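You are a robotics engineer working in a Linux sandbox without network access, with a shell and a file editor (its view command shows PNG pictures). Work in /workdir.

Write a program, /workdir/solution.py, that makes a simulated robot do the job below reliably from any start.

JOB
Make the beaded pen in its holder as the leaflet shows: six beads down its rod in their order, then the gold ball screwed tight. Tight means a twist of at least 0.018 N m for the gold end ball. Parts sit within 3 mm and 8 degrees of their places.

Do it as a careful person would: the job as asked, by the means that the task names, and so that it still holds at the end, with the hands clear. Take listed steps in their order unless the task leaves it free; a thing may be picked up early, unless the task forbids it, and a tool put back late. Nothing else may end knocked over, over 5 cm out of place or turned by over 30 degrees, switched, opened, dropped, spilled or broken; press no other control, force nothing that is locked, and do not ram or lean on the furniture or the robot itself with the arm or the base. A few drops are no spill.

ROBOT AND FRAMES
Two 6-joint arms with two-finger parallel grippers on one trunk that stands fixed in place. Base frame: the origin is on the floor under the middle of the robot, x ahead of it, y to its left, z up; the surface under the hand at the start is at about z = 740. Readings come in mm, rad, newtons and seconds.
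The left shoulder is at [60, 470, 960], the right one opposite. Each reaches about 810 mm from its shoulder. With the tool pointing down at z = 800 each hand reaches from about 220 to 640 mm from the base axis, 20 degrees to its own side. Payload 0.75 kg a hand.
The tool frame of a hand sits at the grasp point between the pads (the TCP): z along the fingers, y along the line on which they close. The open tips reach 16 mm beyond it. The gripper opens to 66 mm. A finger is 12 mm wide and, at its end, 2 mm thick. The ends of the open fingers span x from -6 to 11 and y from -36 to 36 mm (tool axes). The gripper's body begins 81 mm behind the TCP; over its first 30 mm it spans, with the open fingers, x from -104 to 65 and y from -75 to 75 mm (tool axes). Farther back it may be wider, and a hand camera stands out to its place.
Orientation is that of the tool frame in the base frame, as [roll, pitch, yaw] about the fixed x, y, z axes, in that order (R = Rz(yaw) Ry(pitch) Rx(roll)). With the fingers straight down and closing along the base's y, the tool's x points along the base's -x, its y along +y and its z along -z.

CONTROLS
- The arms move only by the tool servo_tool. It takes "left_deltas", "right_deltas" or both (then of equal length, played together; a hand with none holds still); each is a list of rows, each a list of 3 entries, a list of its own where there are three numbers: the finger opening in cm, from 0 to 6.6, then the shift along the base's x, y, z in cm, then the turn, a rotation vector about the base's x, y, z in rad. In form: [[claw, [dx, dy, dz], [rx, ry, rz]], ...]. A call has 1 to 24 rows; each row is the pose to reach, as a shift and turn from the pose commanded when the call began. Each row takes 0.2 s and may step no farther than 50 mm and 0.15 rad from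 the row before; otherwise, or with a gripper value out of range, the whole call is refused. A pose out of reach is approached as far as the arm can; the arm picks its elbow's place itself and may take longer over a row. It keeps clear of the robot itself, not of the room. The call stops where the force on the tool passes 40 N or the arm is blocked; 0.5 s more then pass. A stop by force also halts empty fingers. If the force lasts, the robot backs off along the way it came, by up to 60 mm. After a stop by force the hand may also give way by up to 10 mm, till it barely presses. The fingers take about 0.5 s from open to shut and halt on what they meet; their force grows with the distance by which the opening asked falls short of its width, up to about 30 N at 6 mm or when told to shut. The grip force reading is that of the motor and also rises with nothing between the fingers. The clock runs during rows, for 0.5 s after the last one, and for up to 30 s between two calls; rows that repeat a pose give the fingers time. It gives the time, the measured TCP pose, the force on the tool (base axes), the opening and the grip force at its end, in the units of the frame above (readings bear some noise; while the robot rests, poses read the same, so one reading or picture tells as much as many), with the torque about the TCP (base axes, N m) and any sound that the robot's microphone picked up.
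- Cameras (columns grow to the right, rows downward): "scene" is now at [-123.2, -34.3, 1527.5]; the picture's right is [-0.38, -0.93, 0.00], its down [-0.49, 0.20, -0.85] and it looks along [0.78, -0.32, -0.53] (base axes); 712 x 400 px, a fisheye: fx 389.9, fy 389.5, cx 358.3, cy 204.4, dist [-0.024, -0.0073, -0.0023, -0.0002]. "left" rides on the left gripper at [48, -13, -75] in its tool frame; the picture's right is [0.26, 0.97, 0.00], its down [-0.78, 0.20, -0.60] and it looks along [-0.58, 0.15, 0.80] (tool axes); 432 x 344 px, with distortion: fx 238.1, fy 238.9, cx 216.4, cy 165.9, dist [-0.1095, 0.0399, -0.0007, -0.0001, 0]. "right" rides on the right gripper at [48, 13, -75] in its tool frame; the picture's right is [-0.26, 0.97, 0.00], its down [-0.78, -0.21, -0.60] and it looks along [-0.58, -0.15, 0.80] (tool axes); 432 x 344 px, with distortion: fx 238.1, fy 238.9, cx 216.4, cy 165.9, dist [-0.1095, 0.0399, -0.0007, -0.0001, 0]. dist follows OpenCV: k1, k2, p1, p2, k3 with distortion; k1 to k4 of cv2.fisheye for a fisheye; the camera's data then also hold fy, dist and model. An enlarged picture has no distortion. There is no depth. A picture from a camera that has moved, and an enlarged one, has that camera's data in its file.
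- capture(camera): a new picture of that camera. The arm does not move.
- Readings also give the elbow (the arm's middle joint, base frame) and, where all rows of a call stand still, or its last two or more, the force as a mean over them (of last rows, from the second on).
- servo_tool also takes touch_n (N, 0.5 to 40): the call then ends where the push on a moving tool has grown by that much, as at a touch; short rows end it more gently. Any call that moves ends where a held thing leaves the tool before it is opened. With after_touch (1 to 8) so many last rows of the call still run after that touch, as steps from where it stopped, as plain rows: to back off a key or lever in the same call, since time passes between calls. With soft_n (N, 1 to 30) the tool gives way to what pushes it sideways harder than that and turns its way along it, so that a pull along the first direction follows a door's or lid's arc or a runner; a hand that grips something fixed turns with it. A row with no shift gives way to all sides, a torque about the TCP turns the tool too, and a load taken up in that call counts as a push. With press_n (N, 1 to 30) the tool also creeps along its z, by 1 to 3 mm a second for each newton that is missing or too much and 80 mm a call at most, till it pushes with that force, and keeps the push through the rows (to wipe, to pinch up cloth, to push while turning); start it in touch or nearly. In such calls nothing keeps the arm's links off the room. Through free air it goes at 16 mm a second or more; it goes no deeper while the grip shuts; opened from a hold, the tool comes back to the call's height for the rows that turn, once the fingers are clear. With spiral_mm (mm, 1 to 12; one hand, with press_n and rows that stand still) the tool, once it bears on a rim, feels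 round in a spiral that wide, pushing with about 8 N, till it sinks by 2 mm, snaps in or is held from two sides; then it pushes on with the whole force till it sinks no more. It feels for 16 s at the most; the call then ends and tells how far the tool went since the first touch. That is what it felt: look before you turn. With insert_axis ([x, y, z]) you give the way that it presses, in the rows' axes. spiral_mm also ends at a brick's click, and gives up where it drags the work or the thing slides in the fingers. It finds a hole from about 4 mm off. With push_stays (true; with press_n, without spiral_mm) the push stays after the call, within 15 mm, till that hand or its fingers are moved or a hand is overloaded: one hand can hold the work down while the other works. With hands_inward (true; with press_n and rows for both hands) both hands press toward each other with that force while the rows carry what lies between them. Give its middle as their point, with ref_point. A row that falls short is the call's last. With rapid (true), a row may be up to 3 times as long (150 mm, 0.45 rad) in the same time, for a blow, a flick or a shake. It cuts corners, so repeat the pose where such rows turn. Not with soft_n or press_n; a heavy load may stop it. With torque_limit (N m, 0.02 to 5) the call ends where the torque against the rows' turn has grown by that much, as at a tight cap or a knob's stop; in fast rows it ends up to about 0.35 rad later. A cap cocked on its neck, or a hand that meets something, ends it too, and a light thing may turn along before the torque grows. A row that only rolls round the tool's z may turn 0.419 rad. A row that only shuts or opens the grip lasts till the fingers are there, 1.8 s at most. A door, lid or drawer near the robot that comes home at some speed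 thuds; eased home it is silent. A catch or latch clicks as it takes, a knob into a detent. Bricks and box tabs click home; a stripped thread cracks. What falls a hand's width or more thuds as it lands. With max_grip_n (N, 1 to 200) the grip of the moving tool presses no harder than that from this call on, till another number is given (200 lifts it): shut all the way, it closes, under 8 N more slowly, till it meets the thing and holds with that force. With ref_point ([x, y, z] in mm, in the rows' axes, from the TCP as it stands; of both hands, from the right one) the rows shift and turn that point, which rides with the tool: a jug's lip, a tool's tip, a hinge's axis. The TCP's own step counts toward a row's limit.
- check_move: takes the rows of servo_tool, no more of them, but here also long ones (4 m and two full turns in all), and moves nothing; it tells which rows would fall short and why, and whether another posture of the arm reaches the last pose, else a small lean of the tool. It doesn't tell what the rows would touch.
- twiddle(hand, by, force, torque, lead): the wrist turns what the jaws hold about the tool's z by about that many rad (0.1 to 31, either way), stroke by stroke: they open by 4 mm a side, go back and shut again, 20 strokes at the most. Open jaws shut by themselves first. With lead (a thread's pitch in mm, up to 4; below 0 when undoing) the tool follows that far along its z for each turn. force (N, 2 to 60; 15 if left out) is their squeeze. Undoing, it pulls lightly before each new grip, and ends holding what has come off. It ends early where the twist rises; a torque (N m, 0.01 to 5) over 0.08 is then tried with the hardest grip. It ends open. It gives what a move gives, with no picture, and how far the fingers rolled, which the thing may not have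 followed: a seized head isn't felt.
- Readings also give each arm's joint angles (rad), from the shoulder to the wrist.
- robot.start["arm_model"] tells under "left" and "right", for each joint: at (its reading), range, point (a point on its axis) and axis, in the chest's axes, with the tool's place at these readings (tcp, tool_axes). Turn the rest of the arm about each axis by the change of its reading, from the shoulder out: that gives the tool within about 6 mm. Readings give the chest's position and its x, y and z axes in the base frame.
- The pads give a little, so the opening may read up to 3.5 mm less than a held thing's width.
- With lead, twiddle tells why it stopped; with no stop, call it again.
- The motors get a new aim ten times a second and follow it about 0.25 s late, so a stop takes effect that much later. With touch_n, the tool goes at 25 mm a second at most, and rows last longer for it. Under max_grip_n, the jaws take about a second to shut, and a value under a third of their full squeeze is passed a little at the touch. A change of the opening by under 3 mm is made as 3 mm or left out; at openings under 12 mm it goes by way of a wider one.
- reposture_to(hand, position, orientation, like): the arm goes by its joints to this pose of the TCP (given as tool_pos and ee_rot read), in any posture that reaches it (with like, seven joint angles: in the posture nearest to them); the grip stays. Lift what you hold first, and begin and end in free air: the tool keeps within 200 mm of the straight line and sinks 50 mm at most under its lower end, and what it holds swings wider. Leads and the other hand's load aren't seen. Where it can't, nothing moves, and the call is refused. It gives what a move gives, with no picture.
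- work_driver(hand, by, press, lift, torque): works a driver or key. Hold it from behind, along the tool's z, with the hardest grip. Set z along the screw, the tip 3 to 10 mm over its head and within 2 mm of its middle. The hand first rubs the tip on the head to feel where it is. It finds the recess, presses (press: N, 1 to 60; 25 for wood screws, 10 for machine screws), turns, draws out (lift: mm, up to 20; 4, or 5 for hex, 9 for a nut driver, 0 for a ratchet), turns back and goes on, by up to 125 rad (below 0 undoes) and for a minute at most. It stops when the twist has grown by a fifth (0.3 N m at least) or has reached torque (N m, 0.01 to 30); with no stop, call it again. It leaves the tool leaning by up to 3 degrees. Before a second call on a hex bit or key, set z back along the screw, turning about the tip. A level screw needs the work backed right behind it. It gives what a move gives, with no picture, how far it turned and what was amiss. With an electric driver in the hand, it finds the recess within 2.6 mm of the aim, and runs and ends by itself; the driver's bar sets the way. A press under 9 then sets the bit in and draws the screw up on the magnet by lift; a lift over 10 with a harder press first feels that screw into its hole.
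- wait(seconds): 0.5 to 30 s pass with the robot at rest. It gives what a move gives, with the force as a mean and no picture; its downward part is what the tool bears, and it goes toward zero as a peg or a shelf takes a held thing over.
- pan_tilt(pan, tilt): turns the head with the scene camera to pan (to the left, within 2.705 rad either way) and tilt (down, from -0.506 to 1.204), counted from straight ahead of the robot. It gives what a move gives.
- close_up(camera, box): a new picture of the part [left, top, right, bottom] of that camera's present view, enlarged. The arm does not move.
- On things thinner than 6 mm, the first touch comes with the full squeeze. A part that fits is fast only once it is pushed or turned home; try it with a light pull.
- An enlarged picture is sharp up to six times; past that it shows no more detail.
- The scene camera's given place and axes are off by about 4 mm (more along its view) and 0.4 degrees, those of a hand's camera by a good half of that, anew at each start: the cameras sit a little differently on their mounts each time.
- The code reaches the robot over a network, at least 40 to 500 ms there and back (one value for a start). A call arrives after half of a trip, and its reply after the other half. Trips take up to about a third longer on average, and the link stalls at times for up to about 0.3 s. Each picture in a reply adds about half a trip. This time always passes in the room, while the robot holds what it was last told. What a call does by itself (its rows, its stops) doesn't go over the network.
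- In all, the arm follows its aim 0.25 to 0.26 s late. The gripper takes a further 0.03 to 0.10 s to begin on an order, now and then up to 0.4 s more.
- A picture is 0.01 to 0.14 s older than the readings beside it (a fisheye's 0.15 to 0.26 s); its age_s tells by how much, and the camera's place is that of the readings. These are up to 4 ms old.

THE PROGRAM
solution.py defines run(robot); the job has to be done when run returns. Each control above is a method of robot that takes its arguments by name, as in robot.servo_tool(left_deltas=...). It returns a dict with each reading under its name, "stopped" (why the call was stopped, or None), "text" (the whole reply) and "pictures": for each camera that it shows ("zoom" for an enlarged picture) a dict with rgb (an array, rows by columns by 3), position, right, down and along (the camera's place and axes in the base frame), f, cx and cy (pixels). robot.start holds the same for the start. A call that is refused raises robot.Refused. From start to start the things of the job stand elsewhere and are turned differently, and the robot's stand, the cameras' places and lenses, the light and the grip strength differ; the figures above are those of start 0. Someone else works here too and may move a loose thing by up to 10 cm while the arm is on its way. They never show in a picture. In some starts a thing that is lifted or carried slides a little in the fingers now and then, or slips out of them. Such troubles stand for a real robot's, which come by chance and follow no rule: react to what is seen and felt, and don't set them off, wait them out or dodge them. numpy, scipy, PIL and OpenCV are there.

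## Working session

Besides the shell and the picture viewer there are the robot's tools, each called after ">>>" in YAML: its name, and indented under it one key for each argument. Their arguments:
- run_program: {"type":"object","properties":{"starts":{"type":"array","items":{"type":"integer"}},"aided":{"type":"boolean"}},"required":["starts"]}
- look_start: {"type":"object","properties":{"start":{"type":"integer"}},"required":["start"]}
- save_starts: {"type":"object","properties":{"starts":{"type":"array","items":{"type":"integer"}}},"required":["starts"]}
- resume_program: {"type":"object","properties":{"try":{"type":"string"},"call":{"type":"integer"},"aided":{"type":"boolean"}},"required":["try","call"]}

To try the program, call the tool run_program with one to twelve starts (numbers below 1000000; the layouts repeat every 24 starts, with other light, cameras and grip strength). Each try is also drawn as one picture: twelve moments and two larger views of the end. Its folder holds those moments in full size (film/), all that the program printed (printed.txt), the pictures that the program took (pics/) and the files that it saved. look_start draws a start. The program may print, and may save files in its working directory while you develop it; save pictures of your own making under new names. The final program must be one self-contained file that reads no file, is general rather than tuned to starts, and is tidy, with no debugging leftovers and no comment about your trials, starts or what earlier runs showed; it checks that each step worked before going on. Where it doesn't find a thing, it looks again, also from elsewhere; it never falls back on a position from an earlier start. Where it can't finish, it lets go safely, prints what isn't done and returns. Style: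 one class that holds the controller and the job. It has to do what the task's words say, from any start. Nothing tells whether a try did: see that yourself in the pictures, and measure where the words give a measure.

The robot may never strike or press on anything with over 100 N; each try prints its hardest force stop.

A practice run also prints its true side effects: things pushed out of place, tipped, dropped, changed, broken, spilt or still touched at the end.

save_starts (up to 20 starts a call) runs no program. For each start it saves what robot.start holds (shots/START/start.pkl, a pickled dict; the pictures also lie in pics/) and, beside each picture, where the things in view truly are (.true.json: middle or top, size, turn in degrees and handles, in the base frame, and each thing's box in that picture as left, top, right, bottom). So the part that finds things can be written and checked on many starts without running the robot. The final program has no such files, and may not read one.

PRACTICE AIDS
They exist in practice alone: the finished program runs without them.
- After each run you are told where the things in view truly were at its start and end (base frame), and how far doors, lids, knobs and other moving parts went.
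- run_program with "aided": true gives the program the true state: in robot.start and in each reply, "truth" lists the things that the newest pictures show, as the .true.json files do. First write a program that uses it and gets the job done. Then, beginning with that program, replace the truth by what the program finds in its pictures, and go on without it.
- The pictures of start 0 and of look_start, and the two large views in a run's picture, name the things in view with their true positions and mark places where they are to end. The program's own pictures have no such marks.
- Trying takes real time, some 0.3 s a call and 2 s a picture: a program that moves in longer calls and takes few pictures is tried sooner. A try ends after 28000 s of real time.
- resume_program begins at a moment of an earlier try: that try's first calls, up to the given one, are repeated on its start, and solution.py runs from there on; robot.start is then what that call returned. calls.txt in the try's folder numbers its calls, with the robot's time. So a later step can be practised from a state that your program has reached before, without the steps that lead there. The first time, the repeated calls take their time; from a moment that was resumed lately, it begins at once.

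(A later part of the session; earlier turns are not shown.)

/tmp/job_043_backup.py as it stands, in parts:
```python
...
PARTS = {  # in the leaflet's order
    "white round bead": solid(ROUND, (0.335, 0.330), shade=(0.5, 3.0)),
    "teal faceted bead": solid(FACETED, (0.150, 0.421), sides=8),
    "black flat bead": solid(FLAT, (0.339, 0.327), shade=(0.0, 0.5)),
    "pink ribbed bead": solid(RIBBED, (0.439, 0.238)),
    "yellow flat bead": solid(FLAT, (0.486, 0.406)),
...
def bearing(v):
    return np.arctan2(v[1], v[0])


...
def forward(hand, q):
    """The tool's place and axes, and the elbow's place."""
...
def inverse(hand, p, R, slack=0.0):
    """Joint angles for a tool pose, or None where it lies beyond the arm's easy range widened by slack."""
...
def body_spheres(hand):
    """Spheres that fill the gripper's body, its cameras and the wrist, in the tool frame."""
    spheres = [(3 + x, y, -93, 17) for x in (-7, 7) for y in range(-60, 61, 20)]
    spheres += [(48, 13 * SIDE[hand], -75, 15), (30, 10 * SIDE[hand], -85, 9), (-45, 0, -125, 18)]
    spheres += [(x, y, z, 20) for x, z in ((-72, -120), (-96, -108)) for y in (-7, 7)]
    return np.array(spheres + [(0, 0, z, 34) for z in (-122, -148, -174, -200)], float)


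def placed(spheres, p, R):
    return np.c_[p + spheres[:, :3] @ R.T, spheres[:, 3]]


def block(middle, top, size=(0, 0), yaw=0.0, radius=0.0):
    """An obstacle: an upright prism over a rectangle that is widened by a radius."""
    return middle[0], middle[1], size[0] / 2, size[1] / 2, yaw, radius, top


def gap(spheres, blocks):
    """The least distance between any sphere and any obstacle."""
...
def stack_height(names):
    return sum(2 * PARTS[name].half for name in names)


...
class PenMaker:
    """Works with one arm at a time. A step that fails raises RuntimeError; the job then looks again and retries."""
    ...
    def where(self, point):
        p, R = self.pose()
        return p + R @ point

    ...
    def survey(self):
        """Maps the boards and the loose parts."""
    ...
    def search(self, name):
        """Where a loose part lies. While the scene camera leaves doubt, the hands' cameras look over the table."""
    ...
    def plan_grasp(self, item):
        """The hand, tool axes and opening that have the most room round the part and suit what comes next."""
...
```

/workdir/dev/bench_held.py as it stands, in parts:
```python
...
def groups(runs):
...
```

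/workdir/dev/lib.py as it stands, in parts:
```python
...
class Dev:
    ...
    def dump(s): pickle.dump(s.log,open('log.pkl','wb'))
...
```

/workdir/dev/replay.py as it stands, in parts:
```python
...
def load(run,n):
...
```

```bash
cd /workdir && cat > /tmp/moved.py <<'E'
import re,glob,numpy as np
seen=set()
for f in sorted(glob.glob('runs/*/log.txt')):
    last={}; pen=None; picked=set()
    for l in open(f):
        m=re.search(r'survey pen=\[([-\d.]+) ([-\d.]+)\]',l)
        if m: pen=tuple(map(float,m.groups()))
        m=re.search(r'inspect .* (\w{4})@',l)
        if m: picked.add(m.group(1))
        m=re.search(r'is_on (\w{4}) False \w{4}@\d+:\[([-\d.]+), ([-\d.]+), ([-\d.]+)\] t(\d+)',l)
        if m:
            n=m.group(1); p=np.array(list(map(float,m.groups()[1:4])))
            if n in last and n not in picked and np.linalg.norm(p-last[n])>20:
                key=(f.split('start')[1],n)
                if key not in seen:
                    seen.add(key)
                    print(f.split('/')[1],n,last[n],'->',p,'tilt',m.group(5),'d',round(np.linalg.norm((p-last[n])[:2])),'pen',pen,'r',round(np.hypot(*p[:2])),'sh',round(min(np.hypot(p[0]-60,p[1]-s) for s in(470,-470))))
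            last[n]=p
E
python3 /tmp/moved.py; cat > /tmp/lay.py <<'E'
import glob,json,numpy as np
for d in sorted(glob.glob('shots/*'),key=lambda s:int(s.split('/')[1])):
    fs=glob.glob(d+'/pics/*scene*.true.json')
    t=json.load(open(fs[0]))
    t=t if isinstance(t,list) else t.get('things',t)
    print(d,[(x['name'][:4],[round(v) for v in (x.get('centre') or x.get('top'))[:2]]) for x in t if any(k in x['name'] for k in('bead','ball','blank'))])
E
python3 /tmp/lay.py | cut -c1-330 | head -14
```

```text
026_start0 purp [428. 247. 748.] -> [507. 280. 748.] tilt 0 d 86 pen (474.0, -44.0) r 579 sh 486
026_start5 whit [580.  55. 748.] -> [533.  -7. 748.] tilt 0 d 78 pen (482.0, 56.0) r 533 sh 662
026_start7 purp [380. 165. 748.] -> [421. 210. 748.] tilt 0 d 61 pen (474.0, -128.0) r 470 sh 445
029_start1 teal [575. 101. 747.] -> [573.  30. 747.] tilt 0 d 71 pen (526.0, 158.0) r 574 sh 676
030_start24 teal [498.  46. 747.] -> [418.  81. 747.] tilt 0 d 87 pen (486.0, -32.0) r 426 sh 529
030_start28 teal [496. 245. 747.] -> [571. 287. 747.] tilt 0 d 86 pen (482.0, -34.0) r 639 sh 543
030_start33 whit [401. -14. 748.] -> [341.  58. 748.] tilt 0 d 94 pen (522.0, 54.0) r 346 sh 499
030_start34 gold [487. 330. 748.] -> [582. 307. 748.] tilt 0 d 98 pen (486.0, 2.0) r 658 sh 547
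030_start35 pink [576. 169. 751.] -> [584.  95. 751.] tilt 0 d 74 pen (484.0, 10.0) r 592 sh 644
031_start41 whit [ 590. -112.  748.] -> [544. -64. 748.] tilt 0 d 66 pen (478.0, 60.0) r 548 sh 632
032_start40 whit [545. 170. 748.] -> [531.  78. 748.] tilt 0 d 93 pen (482.0, 156.0) r 537 sh 613
032_start61 pink [418. 294. 751.] -> [344. 278. 751.] tilt 0 d 76 pen (478.0, -36.0) r 442 sh 343
032_start67 whit [408. -31. 748.] -> [372.  27. 748.] tilt 0 d 68 pen (468.0, -44.0) r 373 sh 542
033_start48 purp [428. 247. 748.] -> [479. 293. 748.] tilt 0 d 69 pen (472.0, -34.0) r 562 sh 455
033_start50 whit [574.  86. 748.] -> [618. 120. 748.] tilt 0 d 56 pen (516.0, 4.0) r 630 sh 659
033_start84 whit [587. -88. 748.] -> [564.   9. 748.] tilt 0 d 100 pen (472.0, -48.0) r 564 sh 683
033_start91 blac [ 395. -184.  763.] -> [327. -26. 745.] tilt 0 d 172 pen (476.0, -38.0) r 328 sh 518
040_start94 pink [495. 113. 770.] -> [517. 130. 764.] tilt 113 d 28 pen (476.0, -42.0) r 533 sh 570
042_start118 pink [495. 113. 770.] -> [500. 133. 763.] tilt 68 d 21 pen (470.0, -36.0) r 517 sh 554
042_start142 pink [495. 113. 770.] -> [518. 142. 764.] tilt 135 d 37 pen (472.0, -38.0) r 537 sh 563
042_start214 pink [495. 113. 770.] -> [515. 123. 763.] tilt 90 d 22 pen (472.0, -38.0) r 529 sh 572
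042_start70 pink [495. 113. 770.] -> [512. 149. 763.] tilt 180 d 40 pen (462.0, -40.0) r 533 sh 554
shots/0 [('whit', [358, 69]), ('teal', [498, 46]), ('blac', [497, -178]), ('pink', [568, 269]), ('yell', [447, -142]), ('purp', [428, 247]), ('gold', [548, 152]), ('pink', [475, -40]), ('bead', [536, 163]), ('blue', [572, 179]), ('red ', [429, -249]), ('bead', [465, -200]), ('gree', [488, -232])]
shots/1 [('whit', [328, -77]), ('blac', [453, 11]), ('pink', [618, 179]), ('yell', [393, 27]), ('purp', [417, 261]), ('gold', [456, 342]), ('red ', [413, -79]), ('gree', [463, -42]), ('bead', [430, -21]), ('blue', [553, 372]), ('bead', [525, 345])]
shots/2 [('whit', [574, 86]), ('teal', [415, 234]), ('blac', [533, -154]), ('pink', [651, 104]), ('yell', [470, -155]), ('gold', [412, 198]), ('pink', [525, 10]), ('bead', [520, -191]), ('red ', [519, -252]), ('gree', [557, -203]), ('bead', [525, 195]), ('blue', [553, 222])]
shots/3 [('whit', [423, 52]), ('teal', [463, 375]), ('blac', [549, -145]), ('pink', [617, 127]), ('yell', [500, -107]), ('purp', [400, -33]), ('gold', [601, 272]), ('red ', [477, -213]), ('gree', [538, -198]), ('bead', [516, -166]), ('pink', [525, 60]), ('bead', [525, 245]), ('blue', [553, 272])]
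shots/4 [('whit', [382, -209]), ('blac', [561, -220]), ('pink', [538, -104]), ('yell', [499, -218]), ('purp', [538, 18]), ('gold', [429, 252]), ('pink', [475, -40]), ('bead', [539, 129]), ('blue', [577, 138]), ('red ', [543, -316]), ('bead', [546, -256]), ('gree', [583, -269])]
shots/5 [('teal', [376, 23]), ('blac', [427, -120]), ('pink', [352, 130]), ('yell', [365, -124]), ('purp', [399, 157]), ('gold', [554, 229]), ('blue', [481, 251]), ('bead', [456, 221]), ('gree', [454, -167]), ('pink', [475, 60]), ('red ', [418, -218]), ('bead', [416, -157])]
shots/6 [('whit', [578, -120]), ('teal', [533, 12]), ('blac', [507, -175]), ('pink', [369, -3]), ('yell', [449, -151]), ('purp', [392, -119]), ('gold', [370, 134]), ('red ', [455, -259]), ('gree', [509, -229]), ('bead', [480, -203]), ('pink', [475, -40]), ('bead', [475, 145]), ('blue', [503, 172])]
shots/7 [('whit', [559, -213]), ('teal', [567, 53]), ('blac', [426, -262]), ('yell', [364, -262]), ('purp', [380, 165]), ('gold', [455, 162]), ('blue', [503, 72]), ('bead', [475, 45]), ('pink', [475, -140]), ('red ', [412, -359]), ('gree', [450, -310]), ('bead', [413, -298])]
shots/8 [('whit', [385, 72]), ('teal', [435, 216]), ('pink', [528, 132]), ('yell', [463, -94]), ('purp', [408, -13]), ('gold', [396, 129]), ('pink', [475, 60]), ('red ', [504, -195]), ('gree', [546, -149]), ('bead', [510, -134]), ('bead', [492, 254]), ('blue', [513, 287])]
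shots/9 [('whit', [401, -14]), ('teal', [515, 142]), ('blac', [546, -73]), ('pink', [592, 148]), ('yell', [484, -77]), ('purp', [438, 140]), ('gold', [492, 350]), ('blue', [553, 272]), ('bead', [525, 245]), ('pink', [525, 60]), ('red ', [537, -171]), ('bead', [535, -111]), ('gree', [573, -120])]
shots/10 [('whit', [480, -80]), ('teal', [565, 61]), ('blac', [452, -170]), ('pink', [450, 320]), ('yell', [399, -139]), ('purp', [475, 77]), ('red ', [390, -247]), ('gree', [448, -224]), ('bead', [422, -195]), ('pink', [475, 10]), ('bead', [475, 195]), ('blue', [503, 222])]
shots/11 [('teal', [428, -32]), ('blac', [411, -182]), ('pink', [576, 169]), ('yell', [383, -127]), ('purp', [379, 32]), ('gold', [466, 85]), ('pink', [475, 10]), ('bead', [475, 195]), ('blue', [503, 222]), ('red ', [318, -213]), ('gree', [379, -226]), ('bead', [373, -187])]
shots/22 [('teal', [400, 269]), ('blac', [478, -219]), ('pink', [495, 113]), ('yell', [430, -179]), ('purp', [480, 255]), ('gold', [513, -80]), ('red ', [404, -284]), ('gree', [465, -271]), ('bead', [444, -238]), ('pink', [475, -40]), ('bead', [512, 166]), ('blue', [534, 198])]
shots/46 [('whit', [584, -184]), ('teal', [400, 269]), ('blac', [478, -219]), ('pink', [495, 113]), ('yell', [430, -179]), ('pink', [475, -40]), ('bead', [512, 166]), ('red ', [404, -284]), ('blue', [534, 198]), ('gree', [465, -271]), ('bead', [444, -238])]
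```

>>> save_starts:
  starts: [12,13,14,15,16,17,18,19,20,21,23]

```text
shots/12: start.pkl, pics/000_scene.true.json, pics/000_right.true.json, pics/000_left.true.json
shots/13: start.pkl, pics/000_scene.true.json, pics/000_right.true.json, pics/000_left.true.json
shots/14: start.pkl, pics/000_scene.true.json, pics/000_right.true.json, pics/000_left.true.json
shots/15: start.pkl, pics/000_scene.true.json, pics/000_right.true.json, pics/000_left.true.json
shots/16: start.pkl, pics/000_scene.true.json, pics/000_right.true.json, pics/000_left.true.json
shots/17: start.pkl, pics/000_scene.true.json, pics/000_right.true.json, pics/000_left.true.json
shots/18: start.pkl, pics/000_scene.true.json, pics/000_right.true.json, pics/000_left.true.json
shots/19: start.pkl, pics/000_scene.true.json, pics/000_right.true.json, pics/000_left.true.json
shots/20: start.pkl, pics/000_scene.true.json, pics/000_right.true.json, pics/000_left.true.json
shots/21: start.pkl, pics/000_scene.true.json, pics/000_right.true.json, pics/000_left.true.json
shots/23: start.pkl, pics/000_scene.true.json, pics/000_right.true.json, pics/000_left.true.json
```

```bash
cd /workdir && python3 -c "
import json,glob
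t=json.load(open(glob.glob('shots/2/pics/*scene*.true.json')[0]))
t=t if isinstance(t,list) else t.get('things',t)
for x in t: print(x)
" | cut -c1-260
```

```text
{'name': 'white round bead', 'centre': [574.0, 86.0, 748.0], 'size': [19.0, 19.0, 17.0], 'yaw': -33.0, 'tilt': 0, 'foot_top_z': [740.0, 757.0]}
{'name': 'teal faceted bead', 'centre': [415.0, 234.0, 747.0], 'size': [21.0, 21.0, 15.0], 'yaw': 158.0, 'tilt': 0, 'foot_top_z': [740.0, 755.0]}
{'name': 'black flat bead', 'centre': [533.0, -154.0, 763.0], 'size': [19.0, 19.0, 10.0], 'yaw': -64.0, 'tilt': 0, 'foot_top_z': [758.0, 768.0]}
{'name': 'pink ribbed bead', 'centre': [651.0, 104.0, 751.0], 'size': [24.0, 24.0, 21.0], 'yaw': 24.0, 'tilt': 0, 'foot_top_z': [740.0, 761.0]}
{'name': 'yellow flat bead', 'centre': [470.0, -155.0, 763.0], 'size': [19.0, 19.0, 10.0], 'yaw': -64.0, 'tilt': 0, 'foot_top_z': [758.0, 768.0]}
{'name': 'gold end ball', 'centre': [412.0, 198.0, 748.0], 'size': [16.0, 16.0, 16.0], 'yaw': -9.0, 'tilt': 0, 'foot_top_z': [740.0, 756.0]}
{'name': 'pink pen blank', 'centre': [525.0, 10.0, 829.0], 'size': [12.0, 14.0, 168.0], 'yaw': -90.0, 'tilt': 0, 'foot_top_z': [745.0, 913.0], 'box': [468, 285, 482, 322]}
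{'name': 'bead board', 'centre': [520.0, -191.0, 752.0], 'size': [160.0, 104.0, 24.0], 'yaw': -64.0, 'tilt': 0, 'foot_top_z': [740.0, 764.0], 'box': [503, 326, 578, 375]}
{'name': 'red round bead', 'centre': [519.0, -252.0, 766.0], 'size': [19.0, 19.0, 17.0], 'yaw': -64.0, 'tilt': 0, 'foot_top_z': [758.0, 775.0]}
{'name': 'green ribbed bead', 'centre': [557.0, -203.0, 769.0], 'size': [24.0, 24.0, 21.0], 'yaw': -64.0, 'tilt': 0, 'foot_top_z': [758.0, 779.0]}
{'name': 'bead board', 'centre': [525.0, 195.0, 752.0], 'size': [160.0, 104.0, 24.0], 'yaw': -90.0, 'tilt': 0, 'foot_top_z': [740.0, 764.0], 'box': [363, 289, 434, 338]}
{'name': 'blue faceted bead', 'centre': [553.0, 222.0, 765.0], 'size': [21.0, 21.0, 15.0], 'yaw': -90.0, 'tilt': 0, 'foot_top_z': [758.0, 773.0]}
```

```bash
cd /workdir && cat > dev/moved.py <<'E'
"""offline: how well does the planner cover beads that someone has moved?"""
import sys,json,glob,pickle,importlib,time; sys.path.insert(0,'/workdir/dev')
import numpy as np
def layout(k):
    T={}; B={}
    for f in glob.glob(f'/workdir/shots/{k}/pics/*.true.json'):
        t=json.load(open(f)); t=t if isinstance(t,list) else t.get('things',t)
        for x in t:
            if x['name']=='bead board': B[tuple(x['centre'])]=x
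            else: T[x['name']]=x
    return T,list(B.values())
def cases(job,n=12,seed=0):
    rng=np.random.default_rng(seed); out=[]; names=list(job.PARTS)
    for k in range(24):
        T,B=layout(k)
        if 'pink pen blank' not in T: continue
        for i,name in enumerate(names):
            if name not in T or T[name]['centre'][2]>755: continue
            c=0
            while c<n:
                a=rng.uniform(0,2*np.pi); p=np.array(T[name]['centre'])+rng.uniform(50,100)*np.array([np.cos(a),np.sin(a),0])
                m=maker(job,T,B,i,None)
                if job.gap(np.array([[p[0],p[1],741,14]]),m.blocks[1:])<0: continue
                out.append((k,i,p)); c+=1
    return out
def maker(job,T,B,i,p):
    J=job; m=J.PenMaker.__new__(J.PenMaker); m.arms={h:J.Record(hand=h,rod=None) for h in J.SIDE}; m.tried=[]; m.misses=[]
    names=list(J.PARTS); m.done=names[:i]
    m.pen=J.Record(middle=np.array([*T['pink pen blank']['centre'][:2],745.]),yaw=0.)
    m.boards=[J.Record(middle=np.array(b['centre']),yaw=np.radians(b['yaw']+90)) for b in B]
    m.items={n:J.Record(name=n,part=q,place=np.array(T[n]['centre']),axis=J.UP) for n,q in {**J.PARTS,**J.SPARES}.items() if n in T and n not in m.done and n!=names[i]}
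    if p is not None: m.items[names[i]]=J.Record(name=names[i],part=J.PARTS[names[i]],place=p,axis=J.UP)
    items,boards=m.items,m.boards
    m.park=lambda:None; m.overlook=lambda *a:None; m.identify=lambda s:items
    r,s=J.rectangles,J.scatter; J.rectangles=lambda *a:boards; J.scatter=lambda *a:[]
    m.survey(); J.rectangles,J.scatter=r,s
    return m
def truegap(job,m,hand,p,R,q):
    J=job; pen=m.pen.middle
    b=[J.block(pen,J.HOLDER_TOP,radius=18),J.block(pen,J.COLLAR_TOP,radius=7),J.block(pen,J.ROD_TOP,radius=1.5)]
    if m.done: b.append(J.block(pen,J.COLLAR_TOP+J.stack_height(m.done),radius=11))
    e=J.forward(hand,q)[2]; w=p-J.HAND*R[:,2]
    fore=np.c_[np.linspace(w,e,13),np.full(13,30)]
    return J.gap(J.placed(J.body_spheres(hand),p,R),b),J.gap(fore,b),J.gap(J.placed(J.body_spheres(hand),p,R),m.blocks[:1])
def work(a):
    mod,(k,i,p)=a; job=importlib.import_module(mod); T,B=layout(k); m=maker(job,T,B,i,p); it=m.items[list(job.PARTS)[i]]
    try: pl=m.plan_grasp(it)
    except RuntimeError: return (k,i,p,None)
    P=it.place-pl.R@job.GRIP_POINT; q=job.inverse(pl.hand,P,pl.R,slack=9)
    return (k,i,p,dict(hand=pl.hand,head=np.degrees(job.bearing(-pl.R[:,0])),tilt=np.degrees(np.arcsin(-pl.R[2,0])),merit=pl.merit,q=q,gaps=truegap(job,m,pl.hand,P,pl.R,q)))
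if __name__=='__main__':
    from multiprocessing import Pool
    import job_043
    C=cases(job_043,int(sys.argv[2])); far=[c for c in C if min(np.hypot(c[2][0]-60,c[2][1]-s) for s in(470,-470))>640 or c[2][0]<300]
    print(len(C),'cases',len(far),'far'); t=time.time()
    with Pool(2) as P: res=P.map(work,[(sys.argv[1],c) for c in far])
    pickle.dump((len(C),res),open(f'/tmp/moved_{sys.argv[1]}.pkl','wb')); print(round(time.time()-t),'s')
    none=[r for r in res if r[3] is None]; ok=[r for r in res if r[3]]
    print('no plan',len(none),'body<0',sum(r[3]['gaps'][0]<0 for r in ok),'body<8',sum(r[3]['gaps'][0]<8 for r in ok),'fore<0',sum(r[3]['gaps'][1]<0 for r in ok),'fore<8',sum(r[3]['gaps'][1]<8 for r in ok),'q1>1.17',sum(r[3]['q'][1]>1.17 for r in ok))
    for k,i,p,r in res:
        if r is None or min(r['gaps'][:2])<8 or r['q'][1]>1.17:
            T,B=layout(k); print(k,i,p.round(),'pen',T['pink pen blank']['centre'][:2],'sh',round(min(np.hypot(p[0]-60,p[1]-s) for s in(470,-470))),r and f"{r['hand'][0]} h{r['head']:.0f} t{r['tilt']:.0f} q1={r['q'][1]:.2f} q2={r['q'][2]:.2f} gaps={np.round(r['gaps'])}")
E
cd dev && OMP_NUM_THREADS=1 python3 moved.py job_043 12
```

```text
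1164 cases 269 far
17 s
no plan 29 body<0 0 body<8 1 fore<0 0 fore<8 0 q1>1.17 29
2 0 [629.  35. 748.] pen [525.0, 10.0] sh 717 l h-45 t42 q1=1.19 q2=0.76 gaps=[12. 91. 27.]
2 0 [640.  24. 748.] pen [525.0, 10.0] sh 732 None
2 0 [652.  47. 748.] pen [525.0, 10.0] sh 728 None
2 0 [614.  38. 748.] pen [525.0, 10.0] sh 702 l h-60 t42 q1=1.17 q2=0.79 gaps=[ 32. 118.  27.]
2 3 [674.  34. 751.] pen [525.0, 10.0] sh 753 None
2 3 [682.  30. 751.] pen [525.0, 10.0] sh 762 None
2 3 [597.  25. 751.] pen [525.0, 10.0] sh 698 l h-68 t42 q1=1.18 q2=0.77 gaps=[ 24. 112.  30.]
2 3 [690.  66. 751.] pen [525.0, 10.0] sh 748 None
2 3 [628.  18. 751.] pen [525.0, 10.0] sh 726 None
2 3 [671.  41. 751.] pen [525.0, 10.0] sh 747 None
2 3 [669.  45. 751.] pen [525.0, 10.0] sh 742 None
2 3 [648.  11. 751.] pen [525.0, 10.0] sh 745 None
3 3 [671.  54. 751.] pen [525.0, 60.0] sh 740 None
3 3 [655.  52. 751.] pen [525.0, 60.0] sh 727 l h-30 t47 q1=1.19 q2=0.79 gaps=[ 8. 36. 22.]
3 3 [663.  52. 751.] pen [525.0, 60.0] sh 733 None
3 3 [583.  38. 751.] pen [525.0, 60.0] sh 678 r h45 t47 q1=1.19 q2=0.78 gaps=[ 18. 103.  22.]
4 3 [578. -14. 751.] pen [475.0, -40.0] sh 690 l h-60 t42 q1=1.17 q2=0.78 gaps=[ 27. 118.  30.]
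4 5 [627.  18. 748.] pen [475.0, -40.0] sh 725 l h-38 t47 q1=1.18 q2=0.81 gaps=[ 46. 112.  19.]
4 5 [602. -13. 748.] pen [475.0, -40.0] sh 708 r h60 t42 q1=1.19 q2=0.75 gaps=[10. 70. 27.]
6 0 [615. -39. 748.] pen [475.0, -40.0] sh 703 r h60 t42 q1=1.17 q2=0.79 gaps=[ 32. 106.  27.]
6 0 [675. -99. 748.] pen [475.0, -40.0] sh 718 r h30 t42 q1=1.19 q2=0.75 gaps=[ 83. 119.  27.]
6 1 [629.   7. 747.] pen [475.0, -40.0] sh 733 None
6 1 [589. -14. 747.] pen [475.0, -40.0] sh 698 l h-45 t42 q1=1.19 q2=0.76 gaps=[11. 93. 26.]
6 1 [600.   2. 747.] pen [475.0, -40.0] sh 715 l h-45 t42 q1=1.18 q2=0.79 gaps=[ 31. 111.  26.]
7 1 [598. -34. 747.] pen [475.0, -140.0] sh 692 r h15 t37 q1=1.17 q2=0.75 gaps=[39. 25. 34.]
7 1 [609.  -1. 747.] pen [475.0, -140.0] sh 722 l h-53 t47 q1=1.19 q2=0.79 gaps=[132. 229.  18.]
7 1 [641.  36. 747.] pen [475.0, -140.0] sh 725 l h-38 t47 q1=1.19 q2=0.81 gaps=[154. 238.  18.]
10 1 [663.  51. 747.] pen [475.0, 10.0] sh 734 None
10 1 [596.  12. 747.] pen [475.0, 10.0] sh 705 l h-60 t42 q1=1.17 q2=0.79 gaps=[ 18. 100.  26.]
12 0 [668. -54. 748.] pen [475.0, -40.0] sh 737 None
12 0 [572.  -5. 748.] pen [475.0, -40.0] sh 691 l h-60 t37 q1=1.17 q2=0.75 gaps=[ 35. 115.  35.]
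12 0 [623. -18. 748.] pen [475.0, -40.0] sh 722 r h52 t47 q1=1.19 q2=0.79 gaps=[21. 82. 19.]
12 0 [659. -58. 748.] pen [475.0, -40.0] sh 727 r h38 t47 q1=1.19 q2=0.79 gaps=[53. 96. 19.]
12 0 [656. -49. 748.] pen [475.0, -40.0] sh 730 None
12 0 [674. -86. 748.] pen [475.0, -40.0] sh 724 r h30 t47 q1=1.18 q2=0.83 gaps=[ 71. 107.  19.]
13 5 [608.  16. 748.] pen [475.0, -40.0] sh 712 l h-53 t42 q1=1.18 q2=0.78 gaps=[ 56. 133.  27.]
13 5 [673.  61. 748.] pen [475.0, -40.0] sh 737 None
13 5 [652.  44. 748.] pen [475.0, -40.0] sh 729 None
13 5 [650.  35. 748.] pen [475.0, -40.0] sh 734 None
13 5 [667.  20. 748.] pen [475.0, -40.0] sh 756 None
14 6 [586.  64. 748.] pen [525.0, 110.0] sh 664 None
17 0 [682. -95. 748.] pen [475.0, 60.0] sh 726 r h30 t47 q1=1.19 q2=0.80 gaps=[146. 212.  19.]
17 0 [649. -43. 748.] pen [475.0, 60.0] sh 728 None
17 3 [626.   1. 751.] pen [475.0, 60.0] sh 735 None
17 3 [665.  53. 751.] pen [475.0, 60.0] sh 735 None
17 3 [631.  31. 751.] pen [475.0, 60.0] sh 720 l h-38 t42 q1=1.19 q2=0.73 gaps=[37. 41. 30.]
17 6 [577.  39. 748.] pen [475.0, 60.0] sh 673 l h-83 t42 q1=1.18 q2=0.77 gaps=[ 21. 102.  27.]
18 1 [658.  77. 747.] pen [475.0, 10.0] sh 715 l h-30 t42 q1=1.18 q2=0.78 gaps=[ 71. 118.  26.]
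18 1 [650.  23. 747.] pen [475.0, 10.0] sh 740 None
18 1 [694.  18. 747.] pen [475.0, 10.0] sh 778 None
18 1 [648.  34. 747.] pen [475.0, 10.0] sh 732 None
20 5 [689. 111. 748.] pen [475.0, -40.0] sh 724 l h-22 t47 q1=1.19 q2=0.81 gaps=[138. 181.  19.]
23 3 [614. -11. 751.] pen [475.0, -40.0] sh 720 r h38 t42 q1=1.19 q2=0.74 gaps=[23. 31. 30.]
23 3 [674.  37. 751.] pen [475.0, -40.0] sh 751 None
23 3 [679.  31. 751.] pen [475.0, -40.0] sh 759 None
23 5 [633. -20. 748.] pen [475.0, -40.0] sh 729 None
23 5 [632. -28. 748.] pen [475.0, -40.0] sh 723 r h45 t47 q1=1.18 q2=0.82 gaps=[26. 67. 19.]
23 5 [627. -30. 748.] pen [475.0, -40.0] sh 718 r h45 t42 q1=1.19 q2=0.75 gaps=[29. 64. 27.]
```

```bash
cd /workdir && python3 - <<'E'
import re,glob,numpy as np
rows=[];src=[]
for f in sorted(glob.glob('runs/03[0-3]*/log.txt')+glob.glob('runs/04[0-2]*/log.txt')):
    for l in open(f):
        m=re.search(r'= move err=\[(.*?)\] dq=\[(.*?)\] \S+ sag=\[(.*?)\]',l)
        if m: rows.append(list(map(float,m.group(3).split()))); src.append(f.split('/')[1])
a=np.array(rows); print(len(a)); src=np.array(src)
for p in (0,0.1,0.5,1,5,50,95,99,99.5,99.9,100): print(p,np.percentile(a,p,axis=0))
import collections
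J=np.array([0,21,11,0,2]); B=np.array([8,16,20,13,14])
out=np.abs(a-J)>B
print(out.sum(0),collections.Counter(src[out.any(1)]).most_common(12))
E
```

```text
9051
0 [-19. -20. -50. -22. -13.]
0.1 [-12.95  -2.   -17.95 -13.   -11.  ]
0.5 [ -6.   8.  -9. -11.  -8.]
1 [-4. 11. -5. -9. -7.]
5 [-2. 15.  1. -6. -4.]
50 [ 0. 22.  9.  0.  3.]
95 [ 2. 28. 16.  5.  9.]
99 [ 6. 31. 20.  8. 12.]
99.5 [10. 32. 22. 10. 13.]
99.9 [17.95 35.   25.   15.   21.85]
100 [23. 37. 36. 19. 56.]
[76 30 41 27 21] [(np.str_('032_start40'), 47), (np.str_('031_start40'), 12), (np.str_('033_start88'), 12), (np.str_('031_start41'), 11), (np.str_('032_start63'), 10), (np.str_('042_start70'), 8), (np.str_('033_start49'), 7), (np.str_('030_start25'), 5), (np.str_('032_start60'), 5), (np.str_('030_start31'), 4), (np.str_('031_start38'), 4), (np.str_('040_start20'), 3)]
```

```bash
cd /workdir && python3 - <<'E'
import re,glob,numpy as np
J=np.array([0,21,11,0,2]); B=np.array([8,16,20,13,14])
for f in sorted(glob.glob('runs/03[0-3]*/log.txt')+glob.glob('runs/04[0-2]*/log.txt')):
    ctx='';prev=False; n=0
    for l in open(f):
        if ' > ' in l: ctx=l.split('>')[1].strip()[:28]
        m=re.search(r'^ *(\d+) .*= move err=\[(.*?)\] dq=\[(.*?)\] \S+ sag=\[(.*?)\]',l)
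        if m:
            s=np.array(list(map(float,m.group(4).split()))); o=(np.abs(s-J)>B).any()
            if o and not prev: start=(m.group(1),ctx,m.group(2),m.group(3),m.group(4)); n=0; worst=s
            if o: n+=1; worst=np.where(np.abs(s-J)>np.abs(worst-J),s,worst)
            if prev and not o and (n>2 or (np.abs(worst-J)>B*1.4).any()): print(f.split('/')[1],*start,'| n',n,worst,sep=' ; ')
            prev=o
E
```

```text
030_start25 ; 324 ; close_in l gold . [3.7 0.0 1 ; 0.2 -0.1 -0.4 ; -3 1 1 10 -8 -7 ; -3 11 8 15 3 ; | n ; 3 ; [-3. 11.  5. 15.  7.]
030_start31 ; 289 ; close_in r purp . [3.9 0.0 1 ; -1.0 1.2 -1.3 ; 3 7 -10 -4 6 6 ; 0 35 -13 1 13 ; | n ; 4 ; [  4.  36. -16.  -5.  14.]
031_start40 ; 359 ; close_in l purp . [3.7 0.0 1 ; -1.0 -0.9 0.8 ; 2 -3 3 2 -3 0 ; 9 12 8 2 3 ; | n ; 11 ; [20.  9.  4.  6. -5.]
031_start41 ; 413 ; close_in l gold . [3.8 0.0 1 ; -0.4 -1.7 0.8 ; 3 -1 -1 -2 -1 2 ; 10 13 4 -2 10 ; | n ; 9 ; [19. 12.  3. 11. 10.]
031_start41 ; 487 ; close_in l gold . [4.2 0.0 1 ; 1.6 0.1 0.9 ; -5 -1 -3 -21 1 17 ; -2 22 8 -18 -3 ; | n ; 2 ; [ -2.  22.   6. -22.  -5.]
032_start40 ; 277 ; close_in l purp . [3.5 0.0 1 ; 1.4 -0.8 2.1 ; 1 -2 -3 -4 2 2 ; 4 10 -10 2 3 ; | n ; 28 ; [ 23.  -3. -23.  18.  -2.]
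032_start40 ; 327 ; close_in l purp . [3.7 0.0 1 ; 3.9 1.0 1.3 ; -7 -5 4 -4 -8 4 ; -12 18 8 -3 3 ; | n ; 4 ; [-16.  16.   5.  -5.   5.]
032_start40 ; 340 ; close_in l purp . [3.7 0.0 1 ; -1.3 -0.9 0.5 ; 3 -1 0 1 1 1 ; 10 15 -1 1 8 ; | n ; 5 ; [14. 15. -1.  2.  8.]
032_start40 ; 445 ; close_in l gold . [4.0 0.0 1 ; 1.4 0.7 3.7 ; -3 -7 0 -2 8 -2 ; -6 3 1 0 19 ; | n ; 10 ; [-15. -20. -50. -12.  56.]
032_start60 ; 86 ; align r [476.1 -41.6 912.2] ; -0.9 0.1 -2.4 ; 1 3 -2 -8 7 8 ; 0 20 13 -14 3 ; | n ; 4 ; [  0.  20.  13. -14.   3.]
032_start63 ; 134 ; close_in l teal . [4.2 0.0 1 ; -0.0 1.9 1.5 ; -4 0 -3 -1 9 3 ; -9 9 19 0 8 ; | n ; 10 ; [-19.   9.  19.  -8.  19.]
033_start49 ; 386 ; close_in l gold . [4.0 0.0 1 ; 1.7 -0.1 1.1 ; -3 1 -6 -1 3 2 ; -8 13 -12 -2 1 ; | n ; 4 ; [-10.  10. -15.  -6.  -1.]
033_start88 ; 270 ; close_in l purp . [3.5 0.0 1 ; 1.8 0.0 2.3 ; 1 -3 -4 -8 0 10 ; 8 4 -10 -9 7 ; | n ; 10 ; [ 10.  -3. -15. -11.   7.]
040_start20 ; 83 ; close_in l blac . [6.3 0.0 1 ; 0.5 0.3 -1.2 ; 0 7 -12 -5 11 4 ; -3 34 -16 -2 18 ; | n ; 3 ; [ -3.  35. -18.  -2.  22.]
042_start70 ; 142 ; withdraw l ; 0.6 -1.6 1.7 ; -1 3 -13 26 10 -33 ; 0 27 3 19 10 ; | n ; 1 ; [ 0. 27.  3. 19. 10.]
042_start70 ; 166 ; align l [468.5 -50.4 916.1] ; 0.5 -0.6 0.4 ; 0 3 -9 16 10 -10 ; 0 26 7 15 9 ; | n ; 5 ; [ 0. 26.  7. 15.  9.]
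```

```bash
cd /workdir && awk '$1>=255 && $1<=290' runs/033_start88/log.txt | cut -c1-200 | grep -v survey; echo; awk '$1>=400 && $1<=428' runs/031_start41/log.txt | cut -c1-200 | grep -v survey
```

```text
 255  435.0    = move err=[1.9 0.8 1.8] dq=[-1 -1 -1 24 -3 -20] -+++-- sag=[0 14 6 16 5] drag=[6 13 7]
 256  436.3    = move err=[1.7 1.0 2.3] dq=[-2 -3 -3 -1 0 5] ++++-- sag=[-1 14 4 15 5] drag=[6 13 7]
 257  437.6    = move err=[1.7 1.4 2.1] dq=[-2 -2 -4 -7 0 8] ++++-- sag=[-2 13 2 11 5] drag=[6 13 7]
 258  437.6    track #55 purp d=[0.9 1.8 -0.1] tool=[3.0 -0.5 11.5] axis=[80.3 -9.6]- sc=0.79 hole=0.00 0.1s
 259  439.5    = move err=[0.9 -1.9 1.9] dq=[4 -3 -2 -4 1 8] -+--++ sag=[-1 11 2 9 5] drag=[7 13 7]
 260  440.8    = move err=[0.9 -1.2 1.5] dq=[3 -3 1 7 -4 2] -+++-- sag=[1 10 2 12 4] drag=[7 13 7]
 261  442.1    = move err=[0.9 -1.1 1.4] dq=[3 -2 -2 -11 -1 14] -+++-- sag=[3 9 1 5 4] drag=[7 13 7]
 262  443.4    = move err=[0.3 -1.3 1.0] dq=[3 -2 -1 -7 0 8] -+++-- sag=[4 8 0 1 4] drag=[7 13 7]
 263  444.7    = move err=[0.5 -1.4 1.2] dq=[3 -2 0 -1 -1 0] -++++- sag=[6 6 0 1 3] drag=[7 13 7]
 264  446.0    = move err=[0.6 -1.4 1.3] dq=[3 -2 -2 -10 1 14] -+++-- sag=[7 5 -1 -5 4] drag=[7 13 7]
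 265  446.0    track #56 purp d=[0.2 -0.6 0.0] tool=[2.6 -0.4 11.2] axis=[81.5 -8.4]- sc=0.83 hole=0.00 0.1s
 266  447.9    = move err=[1.3 -0.8 1.3] dq=[0 0 -4 3 5 -8] -+--++ sag=[7 5 -3 -4 5] drag=[7 13 6]
 267  449.2    = move err=[1.4 -0.5 1.5] dq=[0 -1 -3 8 2 -7] -+++-- sag=[8 5 -4 -1 6] drag=[7 13 6]
 268  450.5    = move err=[1.6 -0.2 1.6] dq=[0 -1 -5 -4 2 8] -+++-- sag=[8 5 -6 -3 7] drag=[7 13 6]
 269  451.8    = move err=[1.4 -0.2 2.1] dq=[1 -3 -3 -2 0 3] -+++-- sag=[8 5 -8 -5 8] drag=[7 13 6]
 270  453.1    = move err=[1.8 0.0 2.3] dq=[1 -3 -4 -8 0 10] -+++-- sag=[8 4 -10 -9 7] drag=[7 13 6]
 271  454.4    = move err=[1.2 -0.2 1.8] dq=[0 -2 -1 4 0 -3] -+++-- sag=[8 3 -11 -7 7] drag=[7 13 6]
 272  454.4    track #57 purp d=[-0.0 0.3 0.1] tool=[2.4 -0.1 11.0] axis=[80.0 -10.0]- sc=0.78 hole=0.00 0.1s
 273  456.3    = move err=[1.5 -0.5 1.6] dq=[1 -2 1 26 -3 -29] ++--++ sag=[8 2 -11 2 6] drag=[7 13 6]
 274  457.8    = move err=[1.8 -1.1 2.0] dq=[3 -2 -1 13 -5 -15] ++++-- sag=[8 2 -11 7 5] drag=[7 13 7]
 275  459.1    = move err=[1.0 -0.4 1.3] dq=[0 -1 -3 -2 2 6] -+++-- sag=[8 1 -12 5 6] drag=[7 13 7]
 276  460.4    = move err=[1.3 -0.9 2.1] dq=[3 -3 -2 -8 -3 12] -+++-- sag=[8 -1 -14 1 4] drag=[7 13 7]
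 277  461.6    = move err=[0.7 -0.7 1.5] dq=[1 -2 -1 -1 0 2] -+++-- sag=[9 -2 -14 1 4] drag=[7 13 7]
 278  462.9    = move err=[1.0 -0.8 1.7] dq=[2 -2 -2 -7 0 6] -+++-- sag=[10 -3 -15 -3 4] drag=[7 13 7]
 279  462.9    track #58 purp d=[-0.1 0.3 0.0] tool=[2.3 -0.3 11.2] axis=[80.5 -9.4]- sc=0.79 hole=0.00 0.1s
 280  465.2   = set_fingers 0 -> 17.6 F=[-0.8 -2.9 16.1] M=0.044
 281  467.3   = move err=[-7.5 6.2 -9.7] dq=[-12 10 13 -17 1 8] --+-++ sag=[10 0 -8 -9 5] drag=[7 16 7]
 282  469.0   = move err=[-5.7 1.4 -12.0] dq=[-1 17 9 -3 -6 -7] +---++ sag=[9 10 -5 -11 1] drag=[7 16 9]
 283  469.0   track #59 purp d=[0.9 -0.7 2.3] tool=[3.8 0.2 10.2] axis=[80.4 -9.3]- sc=0.88 hole=0.00 0.1s
 283  469.0   recog #60 purp d=[0.9 -0.7 2.2] tool=[3.8 0.2 10.3] axis=[80.0 -9.9]- sc=0.86 hole=0.00 2.5s
 283  469.0   = inspect c=[3.8 0.2 10.2] lean=56.6 side=16.4 op=17.6 purp@283:[597.0, 437.0, 778.0] t90 y-104
 283  469.0  > set_down l
 286  481.9   = move err=[-0.5 4.2 -7.8] dq=[-8 11 7 13 -10 -25] ++---+ sag=[5 14 -5 -4 -2] drag=[7 13 9]
 286  481.9   > lower l [3.8 0.2 10.2] [330.0 125.0 783.5] R range(10, 70, 4)
 287  483.4    = move err=[-1.6 4.1 -5.1] dq=[-4 6 9 9 -4 -9] ++---+ sag=[5 14 -5 -4 -2] drag=[7 13 9]
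 288  485.1    = move err=[-2.6 4.4 -6.0] dq=[-2 9 8 10 0 -5] ++---+ sag=[5 14 -5 -4 -2] drag=[7 13 9]
 289  486.6    = move err=[-2.2 2.1 -2.6] dq=[-1 2 5 10 0 -9] ++---+ sag=[5 14 -5 -4 -2] drag=[7 13 9]
 290  488.3    = move err=[-3.3 3.6 -5.8] dq=[-1 9 6 13 -1 -6] ++---+ sag=[5 14 -5 -4 -2] drag=[7 13 9]

 400  675.8    track #89 gold d=[-0.3 1.7 -0.3] tool=[12.8 1.1 26.1] axis=[2.9 2.5]+ sc=0.74 hole=0.00 0.1s
 401  677.6    = move err=[-1.4 -1.2 -0.2] dq=[3 0 0 -3 2 1] -+++-- sag=[1 18 8 -2 7] drag=[4 10 7]
 402  678.7    = move err=[-0.2 -0.3 1.0] dq=[0 -2 2 6 -1 -4] -+++-- sag=[1 18 8 1 7] drag=[4 10 7]
 403  679.8    = move err=[-0.2 -0.4 1.0] dq=[1 -2 0 -2 1 3] -+++-- sag=[1 17 8 0 7] drag=[4 10 7]
 404  680.9    = move err=[-0.2 -0.4 1.0] dq=[1 -2 0 -1 1 3] -+++-- sag=[1 16 8 0 7] drag=[4 10 7]
 405  682.1    = move err=[0.1 -0.6 1.2] dq=[1 -2 1 -3 -2 2] -+++-- sag=[2 15 8 -2 7] drag=[4 10 7]
 406  683.2    = move err=[0.0 -0.4 1.2] dq=[0 -2 -1 3 3 -2] -+++-- sag=[2 14 8 0 7] drag=[4 10 7]
 407  683.2    track #90 gold d=[0.4 1.2 -0.2] tool=[5.1 2.1 10.7] axis=[6.2 0.1]+ sc=0.68 hole=0.00 0.1s
 408  684.7    = move err=[-0.2 -1.7 1.3] dq=[2 -2 0 7 -1 -6] -++--+ sag=[2 13 8 2 7] drag=[4 10 7]
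 409  685.8    = move err=[-0.1 -1.8 1.4] dq=[4 -1 -3 -8 2 11] -+++-- sag=[4 13 6 -1 8] drag=[4 10 7]
 410  686.9    = move err=[-0.4 -1.4 1.0] dq=[2 -1 -1 3 2 4] -+++-- sag=[5 13 6 1 9] drag=[4 10 7]
 411  688.0    = move err=[-0.6 -1.7 1.0] dq=[3 -1 -2 0 2 0] -+++-- sag=[6 13 5 1 10] drag=[4 10 7]
 412  689.2    = move err=[-1.1 -1.9 0.6] dq=[4 -1 -1 -3 1 7] -+++-- sag=[8 13 4 -1 11] drag=[4 10 7]
 413  690.3    = move err=[-0.4 -1.7 0.8] dq=[3 -1 -1 -2 -1 2] -+++-- sag=[10 13 4 -2 10] drag=[4 10 7]
 414  690.3    track #91 gold d=[0.0 0.3 0.5] tool=[5.3 1.9 10.4] axis=[6.9 -1.1]+ sc=0.70 hole=0.00 0.1s
 415  691.8    = move err=[-0.4 -1.5 0.2] dq=[0 0 3 17 -6 -15] -+--++ sag=[10 13 5 4 8] drag=[4 10 7]
 416  693.0    = move err=[-1.1 -2.6 0.3] dq=[2 1 -3 13 3 -18] -++++- sag=[11 13 4 9 8] drag=[4 10 8]
 417  694.1    = move err=[-0.9 -1.9 -0.1] dq=[4 1 -1 -3 -1 4] -++++- sag=[14 13 4 7 8] drag=[4 10 8]
 418  695.2    = move err=[-0.5 -2.1 0.1] dq=[2 1 -2 7 -1 -9] -+++-- sag=[15 13 3 11 7] drag=[4 10 8]
 419  696.5    = move err=[-0.5 -1.6 0.1] dq=[4 -1 5 -5 -12 9] --++-- sag=[17 12 6 9 7] drag=[4 10 8]
 420  697.6    = move err=[-0.9 -1.3 -0.5] dq=[3 1 -1 -6 0 6] --++-- sag=[19 13 5 5 8] drag=[4 10 8]
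 421  697.6    track #92 gold d=[0.2 0.5 0.4] tool=[5.3 1.3 10.3] axis=[8.6 -2.1]+ sc=0.71 hole=0.00 0.1s
 422  699.1    = move err=[3.0 4.3 -0.1] dq=[-7 1 -2 -13 2 13] ++--++ sag=[17 13 4 1 8] drag=[6 9 7]
 423  700.3    = move err=[3.0 4.6 -0.2] dq=[-9 1 -1 -1 1 -4] ++--++ sag=[12 13 4 0 8] drag=[6 9 7]
 424  701.4    = move err=[2.2 4.1 -0.5] dq=[-8 0 0 2 2 -6] ++--++ sag=[7 13 4 1 8] drag=[6 9 7]
 425  702.5    = move err=[2.5 4.7 -0.5] dq=[-9 0 0 2 2 -10] ++---+ sag=[2 13 4 2 9] drag=[6 9 7]
 426  703.6    = move err=[2.4 3.9 -0.3] dq=[-8 1 -1 1 3 -6] ++---+ sag=[-2 13 4 3 11] drag=[6 9 7]
 427  704.7    = move err=[2.4 4.1 -0.3] dq=[-9 0 1 4 0 -4] ++---+ sag=[-7 13 4 5 11] drag=[6 9 7]
 428  704.7    track #93 gold d=[-0.1 -1.1 -0.1] tool=[3.1 -5.5 11.4] axis=[1.1 2.8]+ sc=0.73 hole=0.00 0.1s
```

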